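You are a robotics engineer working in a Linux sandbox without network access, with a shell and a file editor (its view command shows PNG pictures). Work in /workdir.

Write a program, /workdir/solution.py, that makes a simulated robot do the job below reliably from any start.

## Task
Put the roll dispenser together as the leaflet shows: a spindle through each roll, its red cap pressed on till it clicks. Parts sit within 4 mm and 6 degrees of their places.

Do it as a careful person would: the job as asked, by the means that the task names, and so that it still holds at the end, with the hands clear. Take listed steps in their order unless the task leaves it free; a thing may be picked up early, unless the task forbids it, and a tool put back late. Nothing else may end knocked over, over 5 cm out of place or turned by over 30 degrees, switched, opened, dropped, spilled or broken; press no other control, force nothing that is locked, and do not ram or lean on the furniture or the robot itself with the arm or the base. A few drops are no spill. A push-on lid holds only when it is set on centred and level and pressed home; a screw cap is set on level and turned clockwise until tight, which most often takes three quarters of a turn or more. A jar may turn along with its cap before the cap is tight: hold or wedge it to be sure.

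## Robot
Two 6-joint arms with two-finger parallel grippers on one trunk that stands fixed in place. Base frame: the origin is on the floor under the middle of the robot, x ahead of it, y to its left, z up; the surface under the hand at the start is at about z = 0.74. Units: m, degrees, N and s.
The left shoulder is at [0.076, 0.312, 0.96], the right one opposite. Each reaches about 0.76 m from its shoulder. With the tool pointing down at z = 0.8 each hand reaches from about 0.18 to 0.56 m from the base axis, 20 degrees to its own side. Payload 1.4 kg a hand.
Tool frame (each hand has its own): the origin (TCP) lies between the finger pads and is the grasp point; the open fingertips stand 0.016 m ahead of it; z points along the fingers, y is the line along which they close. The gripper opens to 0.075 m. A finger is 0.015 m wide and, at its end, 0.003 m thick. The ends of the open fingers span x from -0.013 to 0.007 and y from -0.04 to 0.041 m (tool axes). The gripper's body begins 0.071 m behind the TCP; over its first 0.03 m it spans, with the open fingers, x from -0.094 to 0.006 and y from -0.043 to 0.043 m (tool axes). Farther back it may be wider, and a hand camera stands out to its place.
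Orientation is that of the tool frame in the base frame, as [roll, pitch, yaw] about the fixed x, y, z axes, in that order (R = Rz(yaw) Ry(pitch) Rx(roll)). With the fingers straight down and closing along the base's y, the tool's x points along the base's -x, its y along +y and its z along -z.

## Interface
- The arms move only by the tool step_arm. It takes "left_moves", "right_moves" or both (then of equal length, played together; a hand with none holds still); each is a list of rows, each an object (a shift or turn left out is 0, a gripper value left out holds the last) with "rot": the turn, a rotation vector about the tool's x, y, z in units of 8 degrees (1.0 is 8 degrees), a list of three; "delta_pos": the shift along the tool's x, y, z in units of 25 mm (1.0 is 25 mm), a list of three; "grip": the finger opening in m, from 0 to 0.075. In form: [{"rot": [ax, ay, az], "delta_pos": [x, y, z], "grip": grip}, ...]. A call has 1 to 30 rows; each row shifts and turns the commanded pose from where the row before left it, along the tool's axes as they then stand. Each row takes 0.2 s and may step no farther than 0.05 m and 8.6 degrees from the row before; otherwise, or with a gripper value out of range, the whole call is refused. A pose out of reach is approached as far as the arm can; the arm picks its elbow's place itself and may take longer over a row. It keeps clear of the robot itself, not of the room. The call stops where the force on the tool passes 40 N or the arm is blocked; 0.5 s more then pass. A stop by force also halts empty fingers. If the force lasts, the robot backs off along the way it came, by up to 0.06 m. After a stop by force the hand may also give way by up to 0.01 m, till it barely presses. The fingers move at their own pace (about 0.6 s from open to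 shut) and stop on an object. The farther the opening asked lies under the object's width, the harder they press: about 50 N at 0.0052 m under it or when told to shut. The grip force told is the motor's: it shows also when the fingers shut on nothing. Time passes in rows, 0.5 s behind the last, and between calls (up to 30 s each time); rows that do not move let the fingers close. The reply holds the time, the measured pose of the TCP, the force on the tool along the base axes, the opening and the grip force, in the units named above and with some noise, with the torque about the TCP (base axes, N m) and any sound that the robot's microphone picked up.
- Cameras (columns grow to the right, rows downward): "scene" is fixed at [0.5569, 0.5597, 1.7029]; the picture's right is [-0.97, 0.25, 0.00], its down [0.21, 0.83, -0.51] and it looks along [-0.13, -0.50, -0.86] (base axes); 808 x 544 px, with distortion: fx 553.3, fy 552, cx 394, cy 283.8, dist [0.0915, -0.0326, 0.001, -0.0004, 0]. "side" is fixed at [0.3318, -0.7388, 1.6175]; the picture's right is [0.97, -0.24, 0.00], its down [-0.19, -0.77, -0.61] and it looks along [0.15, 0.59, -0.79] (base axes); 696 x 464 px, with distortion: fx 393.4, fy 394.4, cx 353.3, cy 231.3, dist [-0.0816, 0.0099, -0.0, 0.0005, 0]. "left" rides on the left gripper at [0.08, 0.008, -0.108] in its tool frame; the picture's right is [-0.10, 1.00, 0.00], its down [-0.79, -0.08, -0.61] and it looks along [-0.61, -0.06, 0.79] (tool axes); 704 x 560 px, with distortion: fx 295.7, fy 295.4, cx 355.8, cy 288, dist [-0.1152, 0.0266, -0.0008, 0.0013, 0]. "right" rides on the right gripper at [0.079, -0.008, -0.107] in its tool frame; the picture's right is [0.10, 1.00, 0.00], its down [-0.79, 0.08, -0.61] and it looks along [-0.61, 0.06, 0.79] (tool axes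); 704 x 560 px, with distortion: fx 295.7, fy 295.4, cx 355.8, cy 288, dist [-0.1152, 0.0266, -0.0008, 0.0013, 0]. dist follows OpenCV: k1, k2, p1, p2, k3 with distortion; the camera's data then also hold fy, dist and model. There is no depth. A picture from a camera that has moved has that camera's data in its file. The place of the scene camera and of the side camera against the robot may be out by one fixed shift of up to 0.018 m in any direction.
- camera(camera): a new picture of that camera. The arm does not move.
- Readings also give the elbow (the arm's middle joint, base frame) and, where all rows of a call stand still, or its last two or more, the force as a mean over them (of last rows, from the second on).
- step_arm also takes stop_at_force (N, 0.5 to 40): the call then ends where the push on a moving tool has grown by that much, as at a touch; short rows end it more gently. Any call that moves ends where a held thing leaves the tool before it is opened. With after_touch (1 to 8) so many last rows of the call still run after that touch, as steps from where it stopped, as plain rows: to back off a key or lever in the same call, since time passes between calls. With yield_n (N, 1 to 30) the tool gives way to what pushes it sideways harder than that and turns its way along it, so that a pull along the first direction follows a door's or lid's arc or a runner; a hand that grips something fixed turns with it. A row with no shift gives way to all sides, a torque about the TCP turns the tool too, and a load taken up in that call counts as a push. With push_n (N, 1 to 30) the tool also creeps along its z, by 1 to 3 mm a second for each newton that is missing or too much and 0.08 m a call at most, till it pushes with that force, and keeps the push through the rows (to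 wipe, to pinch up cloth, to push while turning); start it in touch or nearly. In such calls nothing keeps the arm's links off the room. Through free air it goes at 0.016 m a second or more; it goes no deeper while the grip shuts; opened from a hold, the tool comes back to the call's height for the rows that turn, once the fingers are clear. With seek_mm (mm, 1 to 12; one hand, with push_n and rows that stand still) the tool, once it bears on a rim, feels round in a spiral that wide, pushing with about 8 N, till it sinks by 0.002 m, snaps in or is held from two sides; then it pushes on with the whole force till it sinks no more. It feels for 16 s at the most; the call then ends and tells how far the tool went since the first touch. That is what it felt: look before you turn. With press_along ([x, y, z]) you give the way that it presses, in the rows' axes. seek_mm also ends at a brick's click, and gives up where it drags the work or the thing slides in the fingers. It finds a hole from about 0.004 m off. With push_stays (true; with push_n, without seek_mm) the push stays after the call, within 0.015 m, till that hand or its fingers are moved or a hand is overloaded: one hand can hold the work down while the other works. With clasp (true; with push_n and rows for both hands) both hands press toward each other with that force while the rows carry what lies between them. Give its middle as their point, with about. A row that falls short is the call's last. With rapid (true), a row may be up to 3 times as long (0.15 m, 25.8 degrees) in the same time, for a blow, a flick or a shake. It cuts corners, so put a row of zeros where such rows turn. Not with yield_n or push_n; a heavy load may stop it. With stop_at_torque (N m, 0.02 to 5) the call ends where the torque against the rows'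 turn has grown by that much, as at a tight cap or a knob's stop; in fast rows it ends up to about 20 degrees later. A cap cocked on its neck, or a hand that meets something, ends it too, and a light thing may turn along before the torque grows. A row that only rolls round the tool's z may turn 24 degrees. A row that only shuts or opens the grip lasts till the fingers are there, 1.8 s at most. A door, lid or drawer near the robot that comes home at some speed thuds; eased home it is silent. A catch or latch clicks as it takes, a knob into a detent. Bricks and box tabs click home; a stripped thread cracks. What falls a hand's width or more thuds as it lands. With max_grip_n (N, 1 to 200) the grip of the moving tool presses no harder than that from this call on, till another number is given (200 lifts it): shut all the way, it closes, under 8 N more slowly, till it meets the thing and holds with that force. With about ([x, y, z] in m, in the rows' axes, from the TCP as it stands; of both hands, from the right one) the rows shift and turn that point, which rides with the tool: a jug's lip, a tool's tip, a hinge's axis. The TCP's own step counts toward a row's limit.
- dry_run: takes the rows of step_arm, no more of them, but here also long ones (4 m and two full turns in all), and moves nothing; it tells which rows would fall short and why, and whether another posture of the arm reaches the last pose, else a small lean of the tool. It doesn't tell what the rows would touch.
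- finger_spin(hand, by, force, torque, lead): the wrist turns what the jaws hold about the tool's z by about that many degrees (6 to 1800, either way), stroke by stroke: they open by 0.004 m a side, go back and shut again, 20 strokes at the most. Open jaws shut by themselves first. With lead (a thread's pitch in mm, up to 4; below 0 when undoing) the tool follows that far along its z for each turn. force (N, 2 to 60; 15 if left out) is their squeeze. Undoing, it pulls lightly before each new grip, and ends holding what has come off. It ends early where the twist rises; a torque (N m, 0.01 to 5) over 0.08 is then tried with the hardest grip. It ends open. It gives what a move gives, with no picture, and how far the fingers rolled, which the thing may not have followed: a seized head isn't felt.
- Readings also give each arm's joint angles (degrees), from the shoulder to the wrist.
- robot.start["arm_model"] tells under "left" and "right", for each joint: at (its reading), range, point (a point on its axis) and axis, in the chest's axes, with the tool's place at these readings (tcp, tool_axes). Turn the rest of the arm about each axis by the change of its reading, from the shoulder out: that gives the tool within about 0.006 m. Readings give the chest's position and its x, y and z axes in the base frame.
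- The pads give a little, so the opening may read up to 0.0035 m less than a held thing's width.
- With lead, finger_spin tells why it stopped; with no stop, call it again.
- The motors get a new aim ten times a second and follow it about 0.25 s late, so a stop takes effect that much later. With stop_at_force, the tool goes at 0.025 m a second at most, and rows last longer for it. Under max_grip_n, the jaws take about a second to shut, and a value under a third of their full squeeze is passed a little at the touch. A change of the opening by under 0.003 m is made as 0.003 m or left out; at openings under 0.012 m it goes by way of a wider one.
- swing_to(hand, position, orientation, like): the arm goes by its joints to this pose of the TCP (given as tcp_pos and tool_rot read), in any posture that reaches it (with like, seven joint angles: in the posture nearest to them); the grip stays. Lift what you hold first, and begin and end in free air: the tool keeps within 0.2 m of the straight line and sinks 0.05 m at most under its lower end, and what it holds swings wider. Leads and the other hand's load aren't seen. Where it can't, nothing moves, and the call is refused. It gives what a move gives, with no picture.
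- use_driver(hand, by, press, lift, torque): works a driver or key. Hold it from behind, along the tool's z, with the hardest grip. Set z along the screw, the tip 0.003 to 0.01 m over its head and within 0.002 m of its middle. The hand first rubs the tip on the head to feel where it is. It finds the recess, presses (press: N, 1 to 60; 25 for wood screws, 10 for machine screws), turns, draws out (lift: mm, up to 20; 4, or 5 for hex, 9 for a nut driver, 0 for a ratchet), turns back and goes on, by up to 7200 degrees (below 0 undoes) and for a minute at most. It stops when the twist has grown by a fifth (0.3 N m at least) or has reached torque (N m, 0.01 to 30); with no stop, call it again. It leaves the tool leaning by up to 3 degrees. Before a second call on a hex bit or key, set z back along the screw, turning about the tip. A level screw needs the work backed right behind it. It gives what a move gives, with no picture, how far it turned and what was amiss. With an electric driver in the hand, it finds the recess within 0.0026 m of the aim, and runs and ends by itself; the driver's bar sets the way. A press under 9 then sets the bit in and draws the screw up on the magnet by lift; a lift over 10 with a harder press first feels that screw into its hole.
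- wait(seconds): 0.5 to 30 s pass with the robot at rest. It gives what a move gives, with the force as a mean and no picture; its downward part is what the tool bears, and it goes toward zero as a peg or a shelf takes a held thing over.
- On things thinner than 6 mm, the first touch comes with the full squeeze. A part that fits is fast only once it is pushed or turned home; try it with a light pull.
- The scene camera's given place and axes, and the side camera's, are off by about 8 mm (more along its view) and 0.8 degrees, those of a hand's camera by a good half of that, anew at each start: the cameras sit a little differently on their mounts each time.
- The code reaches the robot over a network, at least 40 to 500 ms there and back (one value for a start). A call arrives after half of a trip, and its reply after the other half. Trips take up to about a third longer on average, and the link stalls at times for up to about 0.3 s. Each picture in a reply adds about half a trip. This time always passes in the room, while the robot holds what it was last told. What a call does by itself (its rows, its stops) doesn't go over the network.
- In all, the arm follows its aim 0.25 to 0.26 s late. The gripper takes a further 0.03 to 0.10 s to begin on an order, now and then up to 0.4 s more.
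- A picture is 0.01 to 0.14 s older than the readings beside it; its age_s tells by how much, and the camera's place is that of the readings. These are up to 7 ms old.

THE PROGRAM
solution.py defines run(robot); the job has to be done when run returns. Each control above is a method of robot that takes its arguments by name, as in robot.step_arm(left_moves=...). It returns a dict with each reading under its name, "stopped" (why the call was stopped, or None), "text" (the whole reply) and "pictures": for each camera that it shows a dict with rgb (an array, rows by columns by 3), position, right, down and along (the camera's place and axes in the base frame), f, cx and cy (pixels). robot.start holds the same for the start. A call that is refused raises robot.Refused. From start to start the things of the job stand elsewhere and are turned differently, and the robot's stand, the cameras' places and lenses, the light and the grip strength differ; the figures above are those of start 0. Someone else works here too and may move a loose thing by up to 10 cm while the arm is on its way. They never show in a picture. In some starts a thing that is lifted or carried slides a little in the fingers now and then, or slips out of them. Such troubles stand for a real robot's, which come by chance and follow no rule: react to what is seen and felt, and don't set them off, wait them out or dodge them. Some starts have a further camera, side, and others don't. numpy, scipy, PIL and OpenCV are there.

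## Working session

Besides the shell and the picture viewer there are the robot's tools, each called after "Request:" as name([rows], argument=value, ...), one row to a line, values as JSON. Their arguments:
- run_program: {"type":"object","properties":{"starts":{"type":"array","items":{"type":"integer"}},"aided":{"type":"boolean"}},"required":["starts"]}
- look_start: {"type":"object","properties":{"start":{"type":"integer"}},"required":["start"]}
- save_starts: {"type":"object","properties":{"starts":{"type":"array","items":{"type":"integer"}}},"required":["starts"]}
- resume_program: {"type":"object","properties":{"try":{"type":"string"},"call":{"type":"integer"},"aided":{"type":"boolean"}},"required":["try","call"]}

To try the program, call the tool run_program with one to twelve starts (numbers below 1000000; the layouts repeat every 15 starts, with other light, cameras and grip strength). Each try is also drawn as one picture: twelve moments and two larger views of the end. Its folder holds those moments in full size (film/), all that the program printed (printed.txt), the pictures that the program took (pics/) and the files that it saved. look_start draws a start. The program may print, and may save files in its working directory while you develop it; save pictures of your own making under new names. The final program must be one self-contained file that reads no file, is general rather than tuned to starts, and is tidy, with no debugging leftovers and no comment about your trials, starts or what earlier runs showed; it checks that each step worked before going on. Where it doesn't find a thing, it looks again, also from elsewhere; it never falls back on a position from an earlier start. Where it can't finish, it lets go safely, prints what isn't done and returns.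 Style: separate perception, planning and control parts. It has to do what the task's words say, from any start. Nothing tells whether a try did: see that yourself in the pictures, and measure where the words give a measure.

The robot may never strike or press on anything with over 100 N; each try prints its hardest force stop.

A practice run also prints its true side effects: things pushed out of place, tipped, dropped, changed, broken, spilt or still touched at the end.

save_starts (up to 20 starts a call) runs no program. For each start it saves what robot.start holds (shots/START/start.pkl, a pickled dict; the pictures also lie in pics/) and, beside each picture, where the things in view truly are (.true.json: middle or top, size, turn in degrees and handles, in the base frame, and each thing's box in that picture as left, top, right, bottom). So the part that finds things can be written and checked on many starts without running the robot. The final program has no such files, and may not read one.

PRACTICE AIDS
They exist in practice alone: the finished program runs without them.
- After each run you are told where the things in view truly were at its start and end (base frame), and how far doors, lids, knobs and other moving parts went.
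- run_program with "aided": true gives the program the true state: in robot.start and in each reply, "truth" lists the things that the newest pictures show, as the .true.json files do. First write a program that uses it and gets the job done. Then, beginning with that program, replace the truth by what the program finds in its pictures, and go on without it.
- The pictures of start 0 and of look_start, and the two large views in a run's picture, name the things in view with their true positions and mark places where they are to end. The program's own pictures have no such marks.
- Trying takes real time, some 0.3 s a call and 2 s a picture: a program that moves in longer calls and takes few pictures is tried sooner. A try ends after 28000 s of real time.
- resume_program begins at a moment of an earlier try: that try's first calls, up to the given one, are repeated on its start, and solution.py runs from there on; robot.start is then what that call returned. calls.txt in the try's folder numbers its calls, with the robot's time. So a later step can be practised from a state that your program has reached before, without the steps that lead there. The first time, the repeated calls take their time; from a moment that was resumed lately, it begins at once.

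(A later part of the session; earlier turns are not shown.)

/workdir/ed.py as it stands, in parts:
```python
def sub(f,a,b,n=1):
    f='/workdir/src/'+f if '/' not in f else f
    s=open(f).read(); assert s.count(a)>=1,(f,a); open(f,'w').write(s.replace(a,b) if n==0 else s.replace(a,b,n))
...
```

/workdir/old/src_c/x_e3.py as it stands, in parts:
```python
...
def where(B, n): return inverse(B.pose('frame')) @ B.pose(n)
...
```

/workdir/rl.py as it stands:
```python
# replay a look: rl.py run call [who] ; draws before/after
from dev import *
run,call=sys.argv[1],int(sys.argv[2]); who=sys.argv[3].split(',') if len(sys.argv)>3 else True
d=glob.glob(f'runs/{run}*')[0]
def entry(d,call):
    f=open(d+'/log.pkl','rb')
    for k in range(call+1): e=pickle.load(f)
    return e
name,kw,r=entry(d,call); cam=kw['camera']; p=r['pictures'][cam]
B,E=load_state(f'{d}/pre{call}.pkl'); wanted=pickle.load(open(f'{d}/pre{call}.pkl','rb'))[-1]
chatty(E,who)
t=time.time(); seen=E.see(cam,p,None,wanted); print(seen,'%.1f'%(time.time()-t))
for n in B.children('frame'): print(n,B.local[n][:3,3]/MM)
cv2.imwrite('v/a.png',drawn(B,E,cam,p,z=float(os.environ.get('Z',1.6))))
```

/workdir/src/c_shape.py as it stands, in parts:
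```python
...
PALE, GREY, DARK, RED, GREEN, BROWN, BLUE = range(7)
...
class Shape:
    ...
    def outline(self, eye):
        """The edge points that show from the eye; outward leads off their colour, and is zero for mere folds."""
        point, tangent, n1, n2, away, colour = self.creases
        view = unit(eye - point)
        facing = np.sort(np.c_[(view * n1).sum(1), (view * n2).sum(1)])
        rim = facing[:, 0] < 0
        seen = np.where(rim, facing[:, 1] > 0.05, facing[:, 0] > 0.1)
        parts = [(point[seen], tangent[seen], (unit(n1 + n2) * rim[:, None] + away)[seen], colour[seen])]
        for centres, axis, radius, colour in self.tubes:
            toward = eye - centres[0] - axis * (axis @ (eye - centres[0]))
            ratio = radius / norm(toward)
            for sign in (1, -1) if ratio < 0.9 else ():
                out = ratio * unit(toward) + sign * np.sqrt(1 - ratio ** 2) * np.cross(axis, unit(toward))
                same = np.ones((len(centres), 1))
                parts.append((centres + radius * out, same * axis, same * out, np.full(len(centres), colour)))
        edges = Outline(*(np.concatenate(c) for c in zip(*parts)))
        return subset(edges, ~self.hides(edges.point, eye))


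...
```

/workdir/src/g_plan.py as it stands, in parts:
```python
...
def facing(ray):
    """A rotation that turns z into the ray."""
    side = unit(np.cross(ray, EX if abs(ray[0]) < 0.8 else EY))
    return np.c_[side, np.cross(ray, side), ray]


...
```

View /workdir/v/b.png

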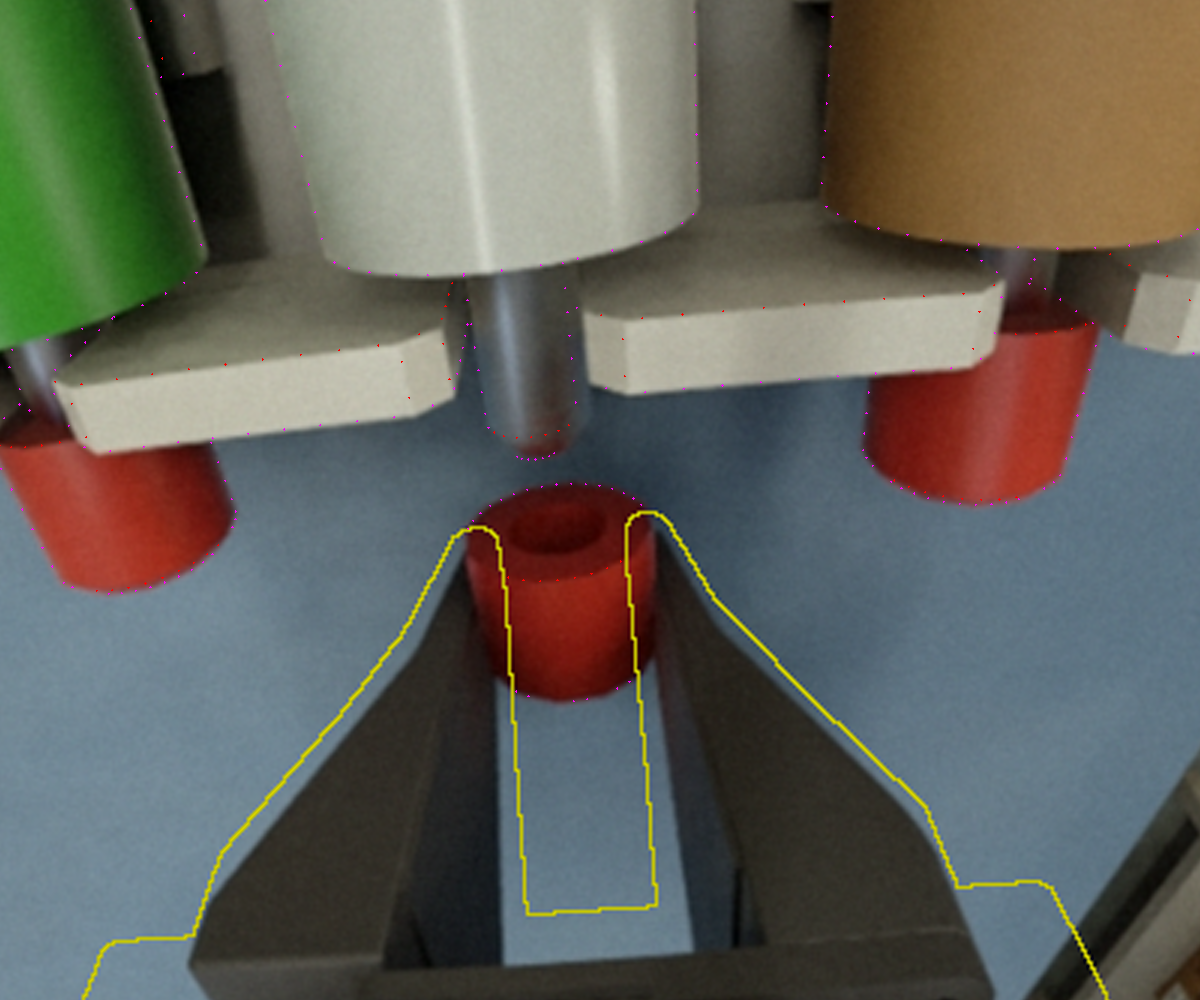

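```bash
cd /workdir; Z=1.5 python3 rl.py 010_start7 275 | grep -v "^cap\|^spin"; cp v/a.png v/c.png; Z=1.5 python3 rl.py 010_start13 335 "spindle 2,spindle 1,spindle 3" | grep -v "^cap"; python3 - <<'E'
import cv2,numpy as np
a=cv2.imread('/workdir/v/a.png');c=cv2.imread('/workdir/v/c.png'); cv2.imwrite('/workdir/v/b.png',np.vstack([c[:520],a[:520]]))
E
```

```text
    frame right sd2.2 334 m0.80 c0.94 e199 sh0.29 surp 7.5 [417.43  99.87 740.28]
    green roll right sd1.2 161 m0.75 c0.70 e93 sh0.53 surp 3.2 [491.32 123.96 775.52]
    white roll right sd1.0 116 m0.84 c0.72 e69 sh0.43 surp 1.1 [434.03 104.13 776.02]
    brown roll right sd0.9 106 m0.82 c0.90 e74 sh0.35 surp 5.9 [377.01  87.03 776.02]
    spindle 1 right sd1.5 78 m0.42 c0.91 e2 sh0.32 surp 2.8 [378.59  81.57 776.32]
    spindle 2 right sd1.7 76 m0.50 c0.94 e11 sh0.32 surp 2.5 [436.06  99.18 775.63]
    spindle 3 right sd1.0 55 m0.49 c0.92 e8 sh0.25 surp 1.5 [491.7  118.7  776.71]
    cap 1 right sd3.2 None  
    leaflet right sd2.3 37 m1.00 c1.00 e37 sh0.21 surp 0.6 [724.12 -68.6  740.87]
    rest right sd1.3 60 m0.85 c0.99 e45 sh0.32 surp 3.9 [ 508.98 -246.07  739.97]
    spindle 1 right sd5.5 62 m0.56 c0.95 e13 sh0.27 surp 16.9 [380.41  83.57 775.06]
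    spindle 2 right sd5.6 79 m0.53 c0.84 e16 sh0.33 surp 32.1 [438.86  99.77 778.97]
    spindle 3 right sd5.4 55 m0.53 c0.91 e10 sh0.25 surp 2.0 [491.1  117.96 776.9 ]
    cap 1 right sd9.2 None  
{'leaflet', 'white roll', 'green roll', 'brown roll', 'rest', 'frame'} 1.2
green roll [-2.72 76.84 34.97]
white roll [-0.97 16.25 35.44]
brown roll [ -1.08 -43.55  35.39]
    spindle 1 right sd1.2 81 m0.59 c0.86 e25 sh0.34 surp 8.0 [353.53  89.7  775.9 ]
    spindle 2 right sd1.1 80 m0.46 c0.89 e10 sh0.33 surp 4.3 [412.76  98.49 777.08]
    spindle 3 right sd1.0 78 m0.51 c0.87 e14 sh0.33 surp 0.5 [472.43 105.72 776.53]
    spindle 2 right sd5.4 63 m0.62 c0.77 e22 sh0.28 surp 123.4 [417.13  98.34 784.47]
{'brown roll', 'frame', 'white roll', 'spindle 1', 'spindle 3', 'green roll', 'leaflet', 'rest'} 0.9
green roll [-1.08 76.75 35.51]
white roll [ 0.23 16.35 35.94]
brown roll [ -2.16 -44.43  35.5 ]
spindle 1 [  6.48 -43.43  35.28]
spindle 2 [ 5.36 16.74 36.53]
spindle 3 [ 4.74 76.79 35.96]
```

View /workdir/v/b.png

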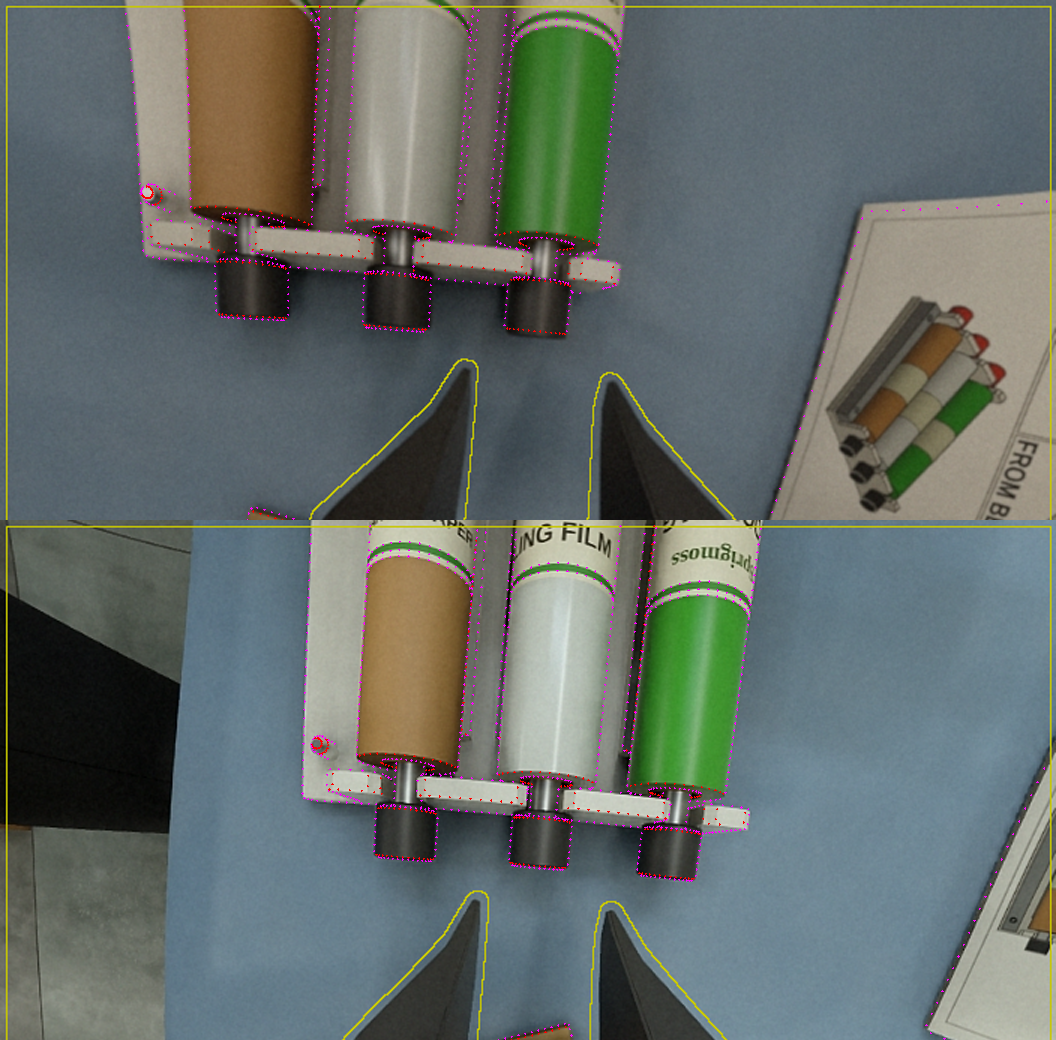

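```bash
cd /workdir; cp -r src old/src_d; cat ed.py; python3 - <<'E'
from ed import *
sub('c_shape',"seen = np.where(rim, facing[:, 1] > 0.05, facing[:, 0] > 0.1)","seen = np.where(rim, facing[:, 1] > 0.05, (facing[:, 0] > 0.1) & (colour != DARK))")
E
grep -n "colour != DARK" src/c_shape.py; sed -n 1,200p fake.py
```

```text
def sub(f,a,b,n=1):
    f='/workdir/src/'+f if '/' not in f else f
    s=open(f).read(); assert s.count(a)>=1,(f,a); open(f,'w').write(s.replace(a,b) if n==0 else s.replace(a,b,n))
def between(f,a,b,new):
    f='/workdir/src/'+f if '/' not in f else f
    s=open(f).read(); i=s.index(a); j=s.index(b,i) if b else len(s); open(f,'w').write(s[:i]+new+s[j:])
"""Offline kinematic stand-in for the robot: exercises planner + job logic."""
import sys,os
os.environ['OMP_NUM_THREADS']=os.environ['OPENBLAS_NUM_THREADS']='1'
_argv=sys.argv; __name__='x'
exec(open('/workdir/top.py').read())
import traceback
LEAFLET={0:(.722,-.065,-85),1:(.689,.23,-94),2:(.698,.038,-89),3:(.741,.095,-90),4:(.627,-.284,-88),5:(.732,-.383,-75),6:(.726,.118,-85),7:(.725,-.064,-79),8:(.743,.14,-78),9:(.713,.05,-92),10:(.672,.276,-89),11:(.738,-.239,-83),12:(.769,-.051,-95),13:(.724,.122,-94),14:(.714,-.322,-89)}
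def tops():
    if not os.path.exists('/workdir/tops.pkl'):
        out={}
        for s in range(15):
            st=start_of(s); B,E=fresh(st); E.see('scene',st['pictures']['scene']); out[s]=B.table_top
        pickle.dump(out,open('/workdir/tops.pkl','wb'))
    return pickle.load(open('/workdir/tops.pkl','rb'))
def near(sh,p):
    p=p[((p>sh.low-.007)&(p<sh.high+.007)).all(1)]
    return sh.distance(p).min() if len(p) else 1
class Fake:
    class Refused(Exception): pass
    def __init__(s,start,verbose=0,jitter=0):
        st=start_of(start); s.layout=start%15; s.verbose=verbose; s.rng=np.random.default_rng(start+100*jitter)
        s.P=true_poses(truth(start)); x,y,a=LEAFLET[s.layout]; s.P['leaflet']=flat_pose(x,y,TABLE,a*DEG)
        if jitter:
            D=flat_pose(*s.rng.normal(size=2)*0.008,0,s.rng.normal()*1*DEG); s.P={n:D@T for n,T in s.P.items()}
        for n in s.P:
            if n not in SPINDLES: s.P[n]=flat_pose(*s.P[n][:2,3],0,heading(s.P[n]))@stance(n)
        if s.P['rest'][:3,0]@s.P['spindle 1'][:3,0]<0: s.P['rest']=s.P['rest']@HALF_TURN
        for n,T in zip(SPINDLES,REST_SLOTS): s.P[n]=s.P['rest']@T
        s.P0=dict(s.P)
        s.tool={h:read_pose(st,h) for h in HANDS}; s.aim=dict(s.tool); s.w=dict.fromkeys(HANDS,OPEN); s.held={h:None for h in HANDS}
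        s.t=0; s.pics=0; s.calls=0; s.cpu=time.process_time(); s.compute=0; s.worst=0; s.heard=None; s.clicked=set(); s.on_rest=set(SPINDLES); s.frames=[]
        s.mount={h:inverse(s.tool[h])@pose(st['pictures'][h]['position'],Rotation.from_matrix(np.c_[st['pictures'][h]['right'],st['pictures'][h]['down'],st['pictures'][h]['along']]).as_matrix()) for h in HANDS}
        s.start=s.reply(); s.start['pictures']=dict.fromkeys(('scene','left','right')); s.touch={}; s.pushed={}
    def reply(s):
        r={'time':s.t,'stopped':None,'heard':s.heard}; s.heard=None
        for h in HANDS:
            r[h+'_tcp_pos']=s.tool[h][:3,3]; r[h+'_tool_rot']=Rotation.from_matrix(s.tool[h][:3,:3]).as_euler('xyz',degrees=True); r[h+'_width']=s.w[h]
        s.cpu=time.process_time(); return r
    def enter(s):
        d=time.process_time()-s.cpu; s.compute+=d; s.worst=max(s.worst,d); s.t+=d+0.3; s.calls+=1
        if s.verbose>1 and d>1.5: print('      [compute %.1f]'%d,[f.name for f in traceback.extract_stack()[3:-2]][-5:])
    def wait(s,seconds): s.enter(); s.t+=seconds; return s.reply()
    def camera(s,camera): s.enter(); s.pics+=1; s.t+=0.7; r=s.reply(); r['pictures']={camera:None}; return r
    def step_arm(s,left_moves=None,right_moves=None,max_grip_n=None):
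        s.enter(); M={h:m for h,m in (('left',left_moves),('right',right_moves)) if m}
        n=len(next(iter(M.values()))); assert 1<=n<=30 and all(len(m)==n for m in M.values()); s.t+=0.2*n+0.5
        for k in range(n):
            for h,m in M.items():
                r=m[k]; dp=np.array(r['delta_pos'])*.025; dr=np.array(r['rot'])*8*DEG
                if norm(dp)>0.05 or norm(dr)>8.6*DEG: raise s.Refused('row too long %s %s'%(dp,dr/DEG))
                s.aim[h]=s.aim[h]@pose(dp,turn(dr))
                q=solve_joints(shifted(s.aim[h],-shoulder(h))); q0=q
                for _ in range(4): q=q0-s.job.arms.push_lead(h,q)
                before=s.tool[h]; s.tool[h]=shifted(chain(q)[0],shoulder(h))
                if 'grip' in r: s.grip(h,r['grip'])
                if s.held[h]:
                    name,local=s.held[h]; T=s.tool[h]@local; s.P[name]=T
                    if name in SPINDLES and norm(before[:3,3]-s.tool[h][:3,3])>2*MM: s.on_rest.discard(name)
                if s.w[h]<2*MM:
                    for name in ('bar',*ROLLS):
                        tip=apply(s.tool[h],EZ*.014); d=SH[name].distance(apply(inverse(s.P[name]),tip[None]))[0]
                        if d<0.012 and abs((s.tool[h]-before)[2,3])<1*MM: s.P[name]=shifted(s.P[name],(s.tool[h]-before)[:3,3]*(1,1,0))
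                if k==n-1 or s.job.arms.push[h] is s.pushed.get(h): s.check(h)
        s.pushed=dict(s.job.arms.push)
        if s.held['left'] and s.held['left'][0] in CAPS and norm(s.job.arms.push['left'].force)>10 and s.held['left'][0] not in s.clicked:
            s.clicked.add(s.held['left'][0]); s.heard='snap'
        return s.reply()
    def check(s,h):
        pts,way,_=hand_skin(); W=apply(s.tool[h],pts+s.w[h]*way); load=s.held[h] and s.held[h][0]
        where=[f.name for f in traceback.extract_stack() if f.name.startswith(('fit_','seat_','place_','shift','hook','begin','inspect','recover'))]
        def note(a,b,d):
            if d<0: key=(where[-1] if where else '',a,b); s.touch[key]=min(s.touch.get(key,0),round(float(d)/MM,1))
        note(h,'table',W[:,2].min()-TABLE)
        for n,T in s.P.items():
            if n!=load and norm(T[:3,3]-s.tool[h][:3,3])<0.45: note(h,n,near(SH[n],apply(inverse(T),W)))
        o=OTHER[h]; note(h,o,near(gripper_shape(round(s.w[o]/MM)),apply(inverse(s.tool[o]),W))-0.005)
        if load:
            L=apply(s.P[load],thing_skin(SH[load]))
            for n,T in s.P.items():
                if n!=load and not(load in SPINDLES+CAPS and where[-1] in('fit_spindle','fit_cap') and (n in ROLLS and load in SPINDLES or load in CAPS and n in SPINDLES or load in SPINDLES and n in CAPS)) and norm(T[:3,3]-s.P[load][:3,3])<0.45: note(load,n,near(SH[n],apply(inverse(T),L))+(-5.9*MM if load=='frame' else 3.5*MM))
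    def grip(s,h,g):
        if g>=s.w[h]:
            if s.held[h]:
                name=s.held[h][0]; T=s.P[name]; s.held[h]=None; F=inverse(s.P['frame'])@T
                if name!='frame' and max(abs(F[:2,3]))<0.15 and (max(abs(F[:2,3]))<0.105 or name in CAPS):
                    if name in ROLLS or name=='bar': F[2,3]=AXIS_HEIGHT if name in ROLLS else BAR_SEAT[2,3]
                    if name in CAPS: F[0,3]=CAP_HOME
                    s.P[name]=s.P['frame']@levelled(F)
                else: s.P[name]=flat_pose(*T[:2,3],0,heading(T))@stance(name)
                s.frames.append(topview(s.P,'%d %s %s'%(s.layout,h,name),300))
                if s.verbose: print('   %5.0f %s let go %s at'%(s.t,h,name),(s.P[name][:3,3]/MM).round(),round(heading(s.P[name])/DEG),'lean %.0f'%(np.arccos(min(1,-s.tool[h][2,2]))/DEG))
            s.w[h]=g; return
        s.w[h]=g
        if g==0:
            s.t+=1
            for name,T in s.P.items():
                if name in HOLDS and SH[name].distance(apply(inverse(T),apply(s.tool[h],[(0,0,.006),(0,0,.012),(-.006,0,.006)]))).min()<0.001 and (name!='frame' or not any(norm(s.P[r][:3,3]-T[:3,3])<.1 for r in ROLLS)):
                    s.w[h]=HOLDS[name].width; s.held[h]=(name,inverse(s.tool[h])@T)
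                    if s.verbose: print('   %5.0f %s took %s'%(s.t,h,name),'lean %.0f'%(np.arccos(min(1,-s.tool[h][2,2]))/DEG))
                    break
class FakeEyes:
    def __init__(s,B,R): s.B,s.R=B,R
    def see(s,name,picture,tool=None,wanted=()):
        B,R=s.B,s.R; seen=set(); R.t+=1.2
        if name in HANDS: B.put('camera '+name,name,R.mount[name],spread(1,.1))
        else: B.table_top=TOPS[R.layout]
        for n in THINGS:
            T=R.P[n]
            if name in HANDS:
                p=apply(inverse(R.tool[name]@R.mount[name])@T,SH[n].patches[0][0])
                if ((p[:,2]>0.03)&(abs(p[:,0])<1.3*p[:,2])&(abs(p[:,1])<p[:,2])).mean()<0.3: continue
            par=B.parent.get(n,'rest' if n in R.on_rest and B.knows('rest') else None)
            if not B.knows(par): continue
            B.put(n,par,inverse(B.pose(par))@T,spread(.5,.1)); seen.add(n)
            if n in CAPS: B.mouth_votes[n]+=0.35
        return seen
TOPS=tops()
def trial(start,verbose=0,jitter=0):
    R=Fake(start,verbose,jitter); J=Job(R); R.job=J; J.eyes=FakeEyes(J.belief,R)
    try: J.run()
    except Exception: traceback.print_exc(limit=-4)
    print('== %d: t %.0f calls %d pics %d compute %.0f (worst %.1f) real~%.0f min'%(start,R.t,R.calls,R.pics,R.compute,R.worst,(2.3*R.t+3*R.pics+120)/60),'frame',(R.P['frame'][:2,3]/MM).round(),round(heading(R.P['frame'])/DEG),'takes',len(R.frames),R.touch or '',flush=True)
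    return R,J
if len(_argv)>1 and _argv[0].endswith('fake.py'):
    v=int(_argv[1]); ims=[]
    for a in _argv[2:]:
        R,J=trial(int(a.split('.')[0]),v,int((a+'.0').split('.')[1])); ims+=R.frames if len(_argv)==3 else R.frames[-1:]
    if ims: mont(ims,'/workdir/v/a.png',4,1.0)Traceback (most recent call last):
  File "<stdin>", line 2, in <module>
  File "/workdir/ed.py", line 3, in sub
    s=open(f).read(); assert s.count(a)>=1,(f,a); open(f,'w').write(s.replace(a,b) if n==0 else s.replace(a,b,n))
      ~~~~^^^
FileNotFoundError: [Errno 2] No such file or directory: '/workdir/src/c_shape'
```

```bash
cd /workdir; ls; wc -l src/*.py; cat ed.py; cat build.py
```

```text
build.py
crop.py
dev.py
ed.py
f0.txt
f1.txt
fake.py
fall.sh
finger.pkl
fit4b.pkl
fj1.txt
lg.py
mont.py
mount2.pkl
old
pics
rl.py
runs
shots
solution.py
src
start0
t1.py
t10.py
t11.py
t12.py
t13.py
t14.py
t2.py
t3.py
t4.py
t5.py
t6.py
t7.py
t8.py
t9.py
top.py
tops.pkl
tr.py
v
   135 src/a_geom.py
    81 src/b_kin.py
   264 src/c_shape.py
   201 src/d_belief.py
   196 src/e_view.py
   318 src/f_eyes.py
   249 src/g_plan.py
   306 src/h_work.py
   144 src/i_arms.py
   221 src/j_hands.py
   402 src/k_job.py
     2 src/l_run.py
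    90 src/x_dev.py
  2609 total
def sub(f,a,b,n=1):
    f='/workdir/src/'+f if '/' not in f else f
    s=open(f).read(); assert s.count(a)>=1,(f,a); open(f,'w').write(s.replace(a,b) if n==0 else s.replace(a,b,n))
def between(f,a,b,new):
    f='/workdir/src/'+f if '/' not in f else f
    s=open(f).read(); i=s.index(a); j=s.index(b,i) if b else len(s); open(f,'w').write(s[:i]+new+s[j:])
import sys,glob
files=sorted(glob.glob('/workdir/src/[a-w]_*.py'))+['/workdir/src/'+a for a in sys.argv[1:]]
open('/workdir/solution.py','w').write('\n\n'.join(open(f).read().strip('\n')+'\n' for f in files))
compile(open('/workdir/solution.py').read(),'solution.py','exec')
```

```bash
cd /workdir; cat src/a_geom.py src/b_kin.py src/c_shape.py
```

```text
"""Assembles the roll dispenser: three rolls, three spindles, three caps and the guide bar.

The parts of this file: geometry, kinematics, shapes, perception, planning, control, the job.
Lengths are in metres and angles in radians; poses are 4 x 4 matrices in the base frame.
"""
import functools
import itertools
from collections import namedtuple

import cv2
import numpy as np
from scipy.spatial import ConvexHull, cKDTree
from scipy.spatial.transform import Rotation

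# ======================================================================================
# Geometry
# ======================================================================================
MM = 0.001
DEG = np.pi / 180
EX, EY, EZ = np.eye(3)
TABLE = 0.74
norm = np.linalg.norm


def unit(v):
    v = np.asarray(v, float)
    return v / np.maximum(norm(v, axis=-1, keepdims=True), 1e-12)


def turn(vector):
    """Rotation matrix of a rotation vector."""
    return cv2.Rodrigues(np.asarray(vector, float))[0]


def turn_vector(R):
    return Rotation.from_matrix(R).as_rotvec()


def pose(p=(0, 0, 0), R=None):
    T = np.eye(4)
    T[:3, 3] = p
    if R is not None:
        T[:3, :3] = R
    return T


def spun(vector):
    return pose(R=turn(vector))


HALF_TURN = spun(EZ * np.pi)
BOTH_WAYS = (np.eye(4), HALF_TURN)


def flat_pose(x, y, z, yaw):
    """One pose, or a stack of poses, turned about z alone."""
    x, y, z, yaw = np.broadcast_arrays(x, y, z, yaw)
    T = np.tile(np.eye(4), (*x.shape, 1, 1))
    T[..., :3, 3] = np.stack([x, y, z], -1)
    T[..., 0, :2], T[..., 1, :2] = np.stack([np.cos(yaw), -np.sin(yaw)], -1), np.stack([np.sin(yaw), np.cos(yaw)], -1)
    return T


def inverse(T):
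    return pose(-T[:3, :3].T @ T[:3, 3], T[:3, :3].T)


def apply(T, points):
    return np.asarray(points) @ T[:3, :3].T + T[:3, 3]


def shifted(T, shift):
    T = np.array(T)
    T[..., :3, 3] += shift
    return T


def nudged(T, twist):
    """T shifted by twist[:3] and turned about its own origin by twist[3:] (outer axes)."""
    return pose(T[:3, 3] + twist[:3], turn(twist[3:]) @ T[:3, :3])


def twist_between(A, B):
    """The twist with nudged(A, twist) == B."""
    return np.r_[B[:3, 3] - A[:3, 3], turn_vector(B[:3, :3] @ A[:3, :3].T)]


def twist_turn(R):
    """The matrix that turns both halves of a twist."""
    return np.kron(np.eye(2), R)


def twist_carry(lever):
    """The matrix that gives a rigid body's twist at a point that lies by the lever from its origin."""
    M = np.eye(6)
    M[:3, 3:] = np.cross(np.eye(3), lever).T
    return M


def spread(shift, angle):
    """Covariance of a twist from standard deviations in mm and degrees (one or three of each)."""
    return np.diag(np.r_[np.ones(3) * shift * MM, np.ones(3) * angle * DEG] ** 2)


def heading(T):
    return np.arctan2(T[1, 0], T[0, 0])


def levelled(T):
    """A round thing's pose, rolled about its x axis till its y axis is level."""
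    across = np.cross(EZ, T[:3, 0])
    if norm(across) < 0.05:
        return T
    return pose(T[:3, 3], np.c_[T[:3, 0], unit(across), np.cross(T[:3, 0], unit(across))])


def wrap(angle, period=2 * np.pi):
    return (angle + period / 2) % period - period / 2


def ramp(value, low, high):
    return np.clip((value - low) / (high - low), 0, 1)


def lattice(*axes):
    return np.array(list(itertools.product(*axes)), float)


def line_of_poses(A, B, step, angle_step=6 * DEG):
    """Evenly spaced poses from A (left out) to B."""
    twist = twist_between(A, B)
    count = max(1, int(np.ceil(max(norm(twist[:3]) / step, norm(twist[3:]) / angle_step))))
    return [nudged(A, twist * k / count) for k in range(1, count + 1)]


# ======================================================================================
# Kinematics
# ======================================================================================
SIDE = {'left': 1.0, 'right': -1.0}
HANDS = tuple(SIDE)
OTHER = {'left': 'right', 'right': 'left'}
SHOULDER_OFFSET, UPPER_ARM, FOREARM, WRIST_DROP = 0.02, 0.264, (0.245, 0.06), 0.074
ELBOW_KINK = np.arctan2(FOREARM[1], FOREARM[0])
WRIST_IN_TOOL = np.array([-0.044, 0.0, -0.1663])
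TOOL_DOWN = np.diag([-1.0, 1.0, -1.0])
JOINT_LOW = np.array([-110, -60, 2, -88, -88, -118]) * DEG
JOINT_HIGH = np.array([110, 118, 175, 88, 88, 118]) * DEG
JOINT_STIFFNESS = np.array([200.0, 200.0, 200.0, 11.0, 11.0, 11.0])
ARM_RADIUS, OPEN = 0.045, 0.075


def shoulder(hand):
    return np.array([0.06, 0.3 * SIDE[hand], 0.96])


def chain(q):
    """The tool's pose, and a point on and the direction of each joint's axis, seen from the shoulder."""
    R = turn(EZ * q[0])
    pitch_axis = R[:, 1]
    points = [np.zeros(3), R[:, 0] * SHOULDER_OFFSET]
    R = R @ turn(EY * q[1])
    points.append(points[-1] + R[:, 2] * UPPER_ARM)
    R = R @ turn(EY * (q[2] - np.pi / 2))
    points.append(points[-1] + R[:, 0] * FOREARM[0] + R[:, 2] * FOREARM[1])
    R = R @ turn(EY * (q[3] - np.pi / 2))
    wrist, yaw_axis = points[-1] - R[:, 2] * WRIST_DROP, R[:, 0]
    R = R @ turn(EX * q[4])
    roll_axis = R[:, 2]
    R = R @ turn(EZ * q[5]) @ TOOL_DOWN
    axes = [EZ, pitch_axis, pitch_axis, pitch_axis, yaw_axis, roll_axis]
    return pose(wrist - R @ WRIST_IN_TOOL, R), np.array(points + [wrist, wrist]), np.array(axes)


def solve_joints(T):
    """Joint angles for one pose or a stack of poses seen from the shoulder (elbow straight if too far)."""
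    R = T[..., :3, :3]
    w = T[..., :3, 3] + R @ WRIST_IN_TOOL
    q1 = np.arctan2(w[..., 1], w[..., 0])
    out = np.stack([np.cos(q1), np.sin(q1), 0 * q1], -1)
    up = -R[..., :, 2]
    q5 = np.arcsin(np.clip(-(up * np.cross(EZ, out)).sum(-1), -1, 1))
    lean = np.arctan2((up * out).sum(-1), up[..., 2])
    yaw_axis = out * np.cos(lean)[..., None] - EZ * np.sin(lean)[..., None]
    q6 = np.arctan2((-R[..., :, 0] * np.cross(up, yaw_axis)).sum(-1), (-R[..., :, 0] * yaw_axis).sum(-1))
    r = np.hypot(w[..., 0], w[..., 1]) - SHOULDER_OFFSET + WRIST_DROP * np.sin(lean)
    z = w[..., 2] + WRIST_DROP * np.cos(lean)
    fore = np.hypot(*FOREARM)
    bend = np.arccos(np.clip((r * r + z * z - UPPER_ARM ** 2 - fore ** 2) / (2 * UPPER_ARM * fore), -1, 1))
    q2 = np.arctan2(r, z) - np.arctan2(fore * np.sin(bend), UPPER_ARM + fore * np.cos(bend))
    q3 = bend + ELBOW_KINK
    return np.stack([q1, q2, q3, lean + np.pi - q2 - q3, q5, q6], -1)


def joint_room(q):
    """How far the joints stay from their limits and the elbow from being straight."""
    return np.minimum(np.minimum(q - JOINT_LOW, JOINT_HIGH - q).min(-1), (q[..., 2] - ELBOW_KINK - 14 * DEG) / 2)


def mount_gap(tools):
    """Roughly how far the hand stays, at each of the poses, from the platform and the arms' feet."""
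    corners = np.array([(104, 0, -116), (0, 45, -85), (0, -45, -85), (-94, 45, -85), (-94, -45, -85), (-44, 0, -166)])
    x, y, z = np.moveaxis(tools[..., :3, :3] @ corners.T * MM + tools[..., :3, 3:], -2, 0)
    gaps = np.maximum(np.minimum(np.maximum(x - 0.17, z - 0.86), x - 0.11), np.abs(y) - 0.44)
    return (gaps - (0, 0, 0, 0, 0, 0.04)).min(-1)


def arm_balls(points):
    """Centres of balls that cover an arm down to its wrist."""
    return np.vstack([np.linspace(a, b, count) for a, b, count in zip(points[1:], points[2:], (6, 6, 3))])


def tool_turn(azimuth=0.0, lean=0.0, spin=0.0):
    """Fingers down, spun about their axis, then leant outward along the given azimuth."""
    return turn(EZ * azimuth) @ turn(EY * -lean) @ turn(EZ * spin) @ TOOL_DOWN


# ======================================================================================
# Shapes of the parts and of the gripper (drawn in mm)
# ======================================================================================
PALE, GREY, DARK, RED, GREEN, BROWN, BLUE = range(7)
Outline = namedtuple('Outline', 'point tangent outward colour')


class Shape:
    """Convex pieces (for hiding and for clearance) and the edges that a camera can see."""

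    def __init__(self, spacing=3.0):
        self.spacing = spacing * MM
        self.corners, self.creases, self.tubes, self.patches = [], [], [], []

    def bulk(self, corners):
        """A convex piece whose edges are not looked for."""
        self.corners.append(np.array(corners, float) * MM)
        return self

    def hull(self, corners, colour):
        """A convex piece with sharp edges."""
        corners = self.bulk(corners).corners[-1]
        planes = self.planes_of(corners)
        touches = np.abs(corners @ planes[:, :3].T + planes[:, 3]) < 1e-7
        for i, j in itertools.combinations(range(len(corners)), 2):
            normals = planes[touches[i] & touches[j], :3]
            if len(normals) == 2 and normals[0] @ normals[1] < 0.9:
                for point in self.along(corners[i], corners[j]):
                    self.creases.append((point, unit(corners[j] - corners[i]), *normals, np.zeros(3), colour, True))
        return self

    def prism(self, xs, section, colour):
        return self.hull([(x, y, z) for x in xs for y, z in section], colour)

    def turned(self, profile, T=np.eye(4)):
        """A round piece about T's x axis: (x, radius, colour from there on), outside to the left of the line."""
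        colours = [entry[2] for entry in profile]
        profile = np.array([entry[:2] for entry in profile], float) * MM
        steps = unit(np.diff(profile, axis=0))
        normals = np.c_[-steps[:, 1], steps[:, 0]]
        origin, axis = T[:3, 3], T[:3, 0]

        def spokes(count):
            angles = np.arange(count) * 2 * np.pi / count
            return np.outer(np.cos(angles), T[:3, 1]) + np.outer(np.sin(angles), T[:3, 2])
        for k, (x, r) in enumerate(profile[1:-1]):
            colour, away = colours[k + 1], np.zeros(3)
            if normals[k] @ normals[k + 1] > 0.999:
                colour, away = (colours[k], axis) if colour == GREY else (colour, -axis)
            for spoke in spokes(20 if r < 7 * MM else 36):
                before, after = normals[k:k + 2] @ [axis, spoke]
                point = origin + x * axis + r * spoke
                self.creases.append((point, np.cross(axis, spoke), before, after, away, colour, False))
        for (x0, r0), (x1, r1), colour in zip(profile, profile[1:], colours):
            if r0 == r1 and x1 > x0:
                self.tubes.append((self.along(origin + x0 * axis, origin + x1 * axis), axis, r0, colour))
        widest = profile[profile[:, 1] == profile[:, 1].max()][[0, -1]]
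        return self.bulk(np.vstack([origin + x * axis + r * spokes(12) for x, r in widest]) / MM)

    def patch(self, xs, ys, zs, colour):
        """Points inside the thing that show this colour from all sides."""
        self.patches.append((lattice(xs, ys, zs) * MM, colour))
        return self

    def along(self, a, b):
        count = max(1, int(norm(b - a) / self.spacing + 0.37))
        return a + np.outer((np.arange(count) + 0.5) / count, b - a)

    @staticmethod
    def planes_of(corners):
        planes = ConvexHull(corners).equations
        return planes[np.unique(planes.round(6) + 0.0, axis=0, return_index=True)[1]]

    def done(self):
        """Packs the pieces into one array and drops the edges where two of them join."""
        planes = [self.planes_of(corners) for corners in self.corners]
        self.planes = np.array([np.resize(p, (max(map(len, planes)), 4)) for p in planes])
        self.low, self.high = np.vstack(self.corners).min(0), np.vstack(self.corners).max(0)
        if self.creases:
            point, tangent, n1, n2, away, colour, may_join = (np.array(c) for c in zip(*self.creases))
            apart = 0.3 * MM * unit(n1 - n2)
            keep = ~may_join | (np.minimum(self.distance(point + apart), self.distance(point - apart)) > -0.05 * MM)
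            self.creases = [c[keep] for c in (point, tangent, n1, n2, away, colour)]
        return self

    def skin(self, spacing):
        """Points on the pieces' faces, about this far apart."""
        points = []
        for corners in self.corners:
            for face in corners[ConvexHull(corners).simplices]:
                count = int(norm(face - np.roll(face, 1, 0), axis=1).max() / spacing * 1.5) + 2
                shares = lattice(*[np.linspace(0, 1, count)] * 2)
                shares = shares[shares.sum(1) < 1.001]
                points.append(face[0] + shares @ (face[1:] - face[0]))
        points = np.vstack(self.corners + points)
        first = np.unique(np.round(points / spacing), axis=0, return_index=True)[1]
        return np.unique(np.vstack(self.corners + [points[first]]), axis=0)

    def distance(self, points):
        """Distance of points from the nearest piece (never too large; below zero inside)."""
        flat = self.planes.reshape(-1, 4)
        heights = flat[:, :3] @ points.T + flat[:, 3:]
        return heights.reshape(*self.planes.shape[:2], len(points)).max(1).min(0)

    def hides(self, points, eye, grown=-0.3 * MM):
        """Which points lie behind a piece as seen from the eye."""
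        rays = eye - points
        cuts = (np.array([self.low - 3 * MM, self.high + 3 * MM])[:, None] - points) / np.where(rays == 0, 1e-9, rays)
        hidden = np.maximum(cuts.min(0).max(1), 0) < np.minimum(cuts.max(0).min(1), 1)
        flat = self.planes.reshape(-1, 4)
        size = (hidden.sum(), *self.planes.shape[:2])
        height = (points[hidden] @ flat[:, :3].T + flat[:, 3] - grown).reshape(size)
        slope = (rays[hidden] @ flat[:, :3].T).reshape(size)
        cut = -height / np.where(np.abs(slope) < 1e-9, 1e-9, slope)
        enter = np.where(slope <= -1e-9, cut, 0).max(2)
        leave = np.where(slope > -1e-9, cut, 1).min(2)
        hidden[hidden] = (np.maximum(enter, 0) < leave).any(1)
        return hidden

    def outline(self, eye):
        """The edge points that show from the eye; outward leads off their colour, and is zero for mere folds."""
        point, tangent, n1, n2, away, colour = self.creases
        view = unit(eye - point)
        facing = np.sort(np.c_[(view * n1).sum(1), (view * n2).sum(1)])
        rim = facing[:, 0] < 0
        seen = np.where(rim, facing[:, 1] > 0.05, facing[:, 0] > 0.1)
        parts = [(point[seen], tangent[seen], (unit(n1 + n2) * rim[:, None] + away)[seen], colour[seen])]
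        for centres, axis, radius, colour in self.tubes:
            toward = eye - centres[0] - axis * (axis @ (eye - centres[0]))
            ratio = radius / norm(toward)
            for sign in (1, -1) if ratio < 0.9 else ():
                out = ratio * unit(toward) + sign * np.sqrt(1 - ratio ** 2) * np.cross(axis, unit(toward))
                same = np.ones((len(centres), 1))
                parts.append((centres + radius * out, same * axis, same * out, np.full(len(centres), colour)))
        edges = Outline(*(np.concatenate(c) for c in zip(*parts)))
        return subset(edges, ~self.hides(edges.point, eye))


def subset(edges, keep):
    return Outline(*(column[keep] for column in edges))


UPRIGHT = turn(EY * -np.pi / 2)
CRADLES = (0.076, 0.016, -0.044)
AXIS_HEIGHT, WALL, PLATE_TOP, PEG_ROW = 0.0355, 0.113, 0.013, -0.089
REST_SLOTS = [pose((0.011, y, 0.021)) for y in (-0.06, 0.0, 0.06)]
SPINDLE_HALF, KNOB_FACE, CAP_HALF = 0.133, 0.111, 0.012


def frame_shape():
    """Origin under the plate's middle, x toward the knobs, y away from the pegs."""
    shape = Shape(4.0).hull(lattice((-113, 113), (-104, 104), (0, 13)), GREY)
    ends = [-74] + [y / MM + d for y in CRADLES[::-1] for d in (-7.5, 7.5)] + [104]
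    for side in (1, -1):
        xs = (side * 105, side * 113)
        shape.hull(lattice(xs, (-74, 104), (13, 28.4)), GREY)
        for a, b in zip(ends[::2], ends[1::2]):
            shape.prism(xs, [(a, 28.4), (b, 28.4), (b, 54), (b - 4, 58), (a + 4, 58), (a, 54)], GREY)
        peg = pose((side * 0.09, PEG_ROW, 0), UPRIGHT)
        shape.turned([(13, 4, GREY), (28, 4, GREY), (31, 2.3, GREY), (31, 0, GREY)], peg)
        for y in CRADLES:
            rail = [(y / MM + side * d, z) for d, z in [(9.5, 13), (20, 24.1), (24.1, 24.1), (13, 13)]]
            shape.prism((-80, 80), rail, GREY)
    shape.patch((-107, 0, 107), range(-60, 101, 32), [12], PALE)
    return shape.patch(range(-99, 100, 33), [-95], [12], PALE).done()


def roll_shape(colour):
    """A card core, and a pale label with two green stripes round the middle."""
    wrapper = GREY if colour == PALE else colour
    label = [(-25.3, 22, GREY), (-23, 22, GREEN), (-20, 22, GREY), (20, 22, GREEN), (23, 22, GREY), (25.3, 22, wrapper)]
    profile = [(-70, 12, BROWN), (-100, 12, BROWN), (-100, 22, wrapper), *(label[1:-1] if colour == PALE else label),
               (100, 22, wrapper), (100, 12, BROWN), (70, 12, BROWN)]
    return Shape().turned(profile).patch((-92, -65, -38, 38, 65, 92), (-14, 14), [0], colour).done()


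def with_spindle(shape, T):
    """x points from the tip to the knob."""
    shaft = [(-133, 0), (-133, 3.1), (-128.4, 6), (111, 6)]
    knob = [(111, 6), (111, 12.6), (112, 13.6), (132, 13.6), (133, 12.6), (133, 0)]
    return shape.turned([(x, r, GREY) for x, r in shaft], T).turned([(x, r, DARK) for x, r in knob], T)


def spindle_shape():
    shape = with_spindle(Shape(), np.eye(4))
    return shape.patch(range(-125, 101, 25), [0], [0], GREY).patch((117, 127), (-7, 7), [0], DARK).done()


def cap_shape():
    """x points out of the bore."""
    profile = [(-12, 0), (-12, 12), (-10.2, 13.8), (12, 13.8), (12, 0)]
    return Shape().turned([(x, r, RED) for x, r in profile]).patch((-8, 8), (-9, 0, 9), [0], RED).done()


def bar_shape():
    shape = Shape(4.0).hull(lattice((-110, 110), (-10, 10), (-11, 11)), GREY)
    for x, side in itertools.product((-0.09, 0.09), (1, -1)):
        hole = pose((x, 0, 0), turn(EY * side * np.pi / 2))
        shape.turned([(11, 6, GREY), (11, 5, GREY), (6, 5, GREY)], hole).corners.pop()
    return shape.patch(range(-105, 106, 30), (-5, 5), [0], GREY).done()


@functools.lru_cache(maxsize=None)
def rest_shape(loaded=False):
    """Origin under the board's middle; the spindles lie along x, in three pairs of V blocks."""
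    shape = Shape(4.0).hull(lattice((-100, 100), (-80, 80), (0, 5)), BROWN)
    for x, y, side in itertools.product((-80, 80), (-60, 0, 60), (1, -1)):
        section = [(2, 5), (2, 15), (12, 24), (16, 22), (16, 5)]
        shape.bulk([(x + dx, y + side * dy, z) for dx in (-6, 6) for dy, z in section])
    shape.patch(range(-90, 91, 45), (-75, -30, 30, 75), [5], BROWN)
    if loaded:
        for slot in REST_SLOTS:
            with_spindle(shape, slot)
        shape.patch((128, 138), (-60, 0, 60), [21], DARK).patch(range(-110, 111, 55), (-60, 0, 60), [21], GREY)
    return shape.done()


def leaflet_shape():
    """Origin under the middle of the sheet's lower edge, y to the back."""
    shape = Shape(8.0).prism((-210, 210), [(0, 0), (1, 0), (151, 265), (150, 265)], PALE)
    shape.bulk([(x, y, z) for x in (-205, 205) for y, z in [(10, 0), (193, 0), (128, 212)]])
    shape.patch(range(-200, 201, 50), [4], [7], PALE).patch((-203, 203), [45], [80], PALE)
    return shape.patch(range(-200, 201, 50), [-12], [0], BLUE).patch((-222, 222), [0], [0], BLUE).done()


@functools.lru_cache(maxsize=None)
def mount_shape():
    """The robot's platform, with its pole and the arms' feet, in the base frame."""
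    shape = Shape().bulk(lattice((-80, 170), (-440, 440), (800, 860)))
    for x, y, top in ((60, 300, 1000), (60, -300, 1000), (-25, 0, 1700)):
        shape.bulk(lattice((x - 38, x + 38), (y - 38, y + 38), (860, top)))
    return shape.done()


FINGER_FRONT = [(6.1, 23.0, -48), (6.1, 14.6, -28), (5.3, 7.6, -9), (6, 4.9, 4), (6, 2.7, 16), (6, 0, 16)]
FINGER_BACK = [(-5.4, 0, 16), (-21.8, 0.15, -3), (-40.5, 1.6, -23)]


@functools.lru_cache(maxsize=None)
def gripper_shape(opening):
    """The hand in the tool frame with its camera as the last piece; opening in whole mm."""
    sections = [(16, -6, 2.7), (-9, -28, 7.6), (-30, -48, 15.5), (-50, -92, 24), (-72, -94, 24)]
    shape = Shape()
    for side, pair in itertools.product((1, -1), zip(sections, sections[1:])):
        shape.bulk([(x, side * (opening / 2 + y), z) for z, back, thick in pair for x in (back, 6) for y in (0, thick)])
    shape.bulk(lattice((-94, 8), (-45, 45), (-101, -72))).bulk(lattice((-10, 8), (-45, 45), (-72, -63)))
    shape.bulk([(-44 + 34 * np.cos(a), 34 * np.sin(a), z) for a in np.arange(8) * np.pi / 4 for z in (-101, -170)])
    return shape.bulk([*lattice([-12], (-6, 6), (-138, -120)), *lattice((66, 104), (-24, 24), (-138, -94))]).done()


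class FingerEdges:
    """The fingers' silhouette, which shows a hand's camera where it sits on the hand."""

    def __init__(self, opening):
        line = np.array(FINGER_FRONT + FINGER_BACK) * MM + EY * opening / 2
        pairs = [(a * (1, side, 1), b * (1, side, 1), side) for side in (1, -1) for a, b in zip(line, line[1:])]
        self.parts = [(p, unit(b - a), side) for a, b, side in pairs for p in Shape(2.0).along(a, b)]

    def outline(self, eye):
        point, tangent, side = (np.array(c) for c in zip(*self.parts))
        outward = unit(np.cross(tangent, eye - point)) * side[:, None]
        return Outline(point, tangent, outward, np.full(len(point), DARK))
```

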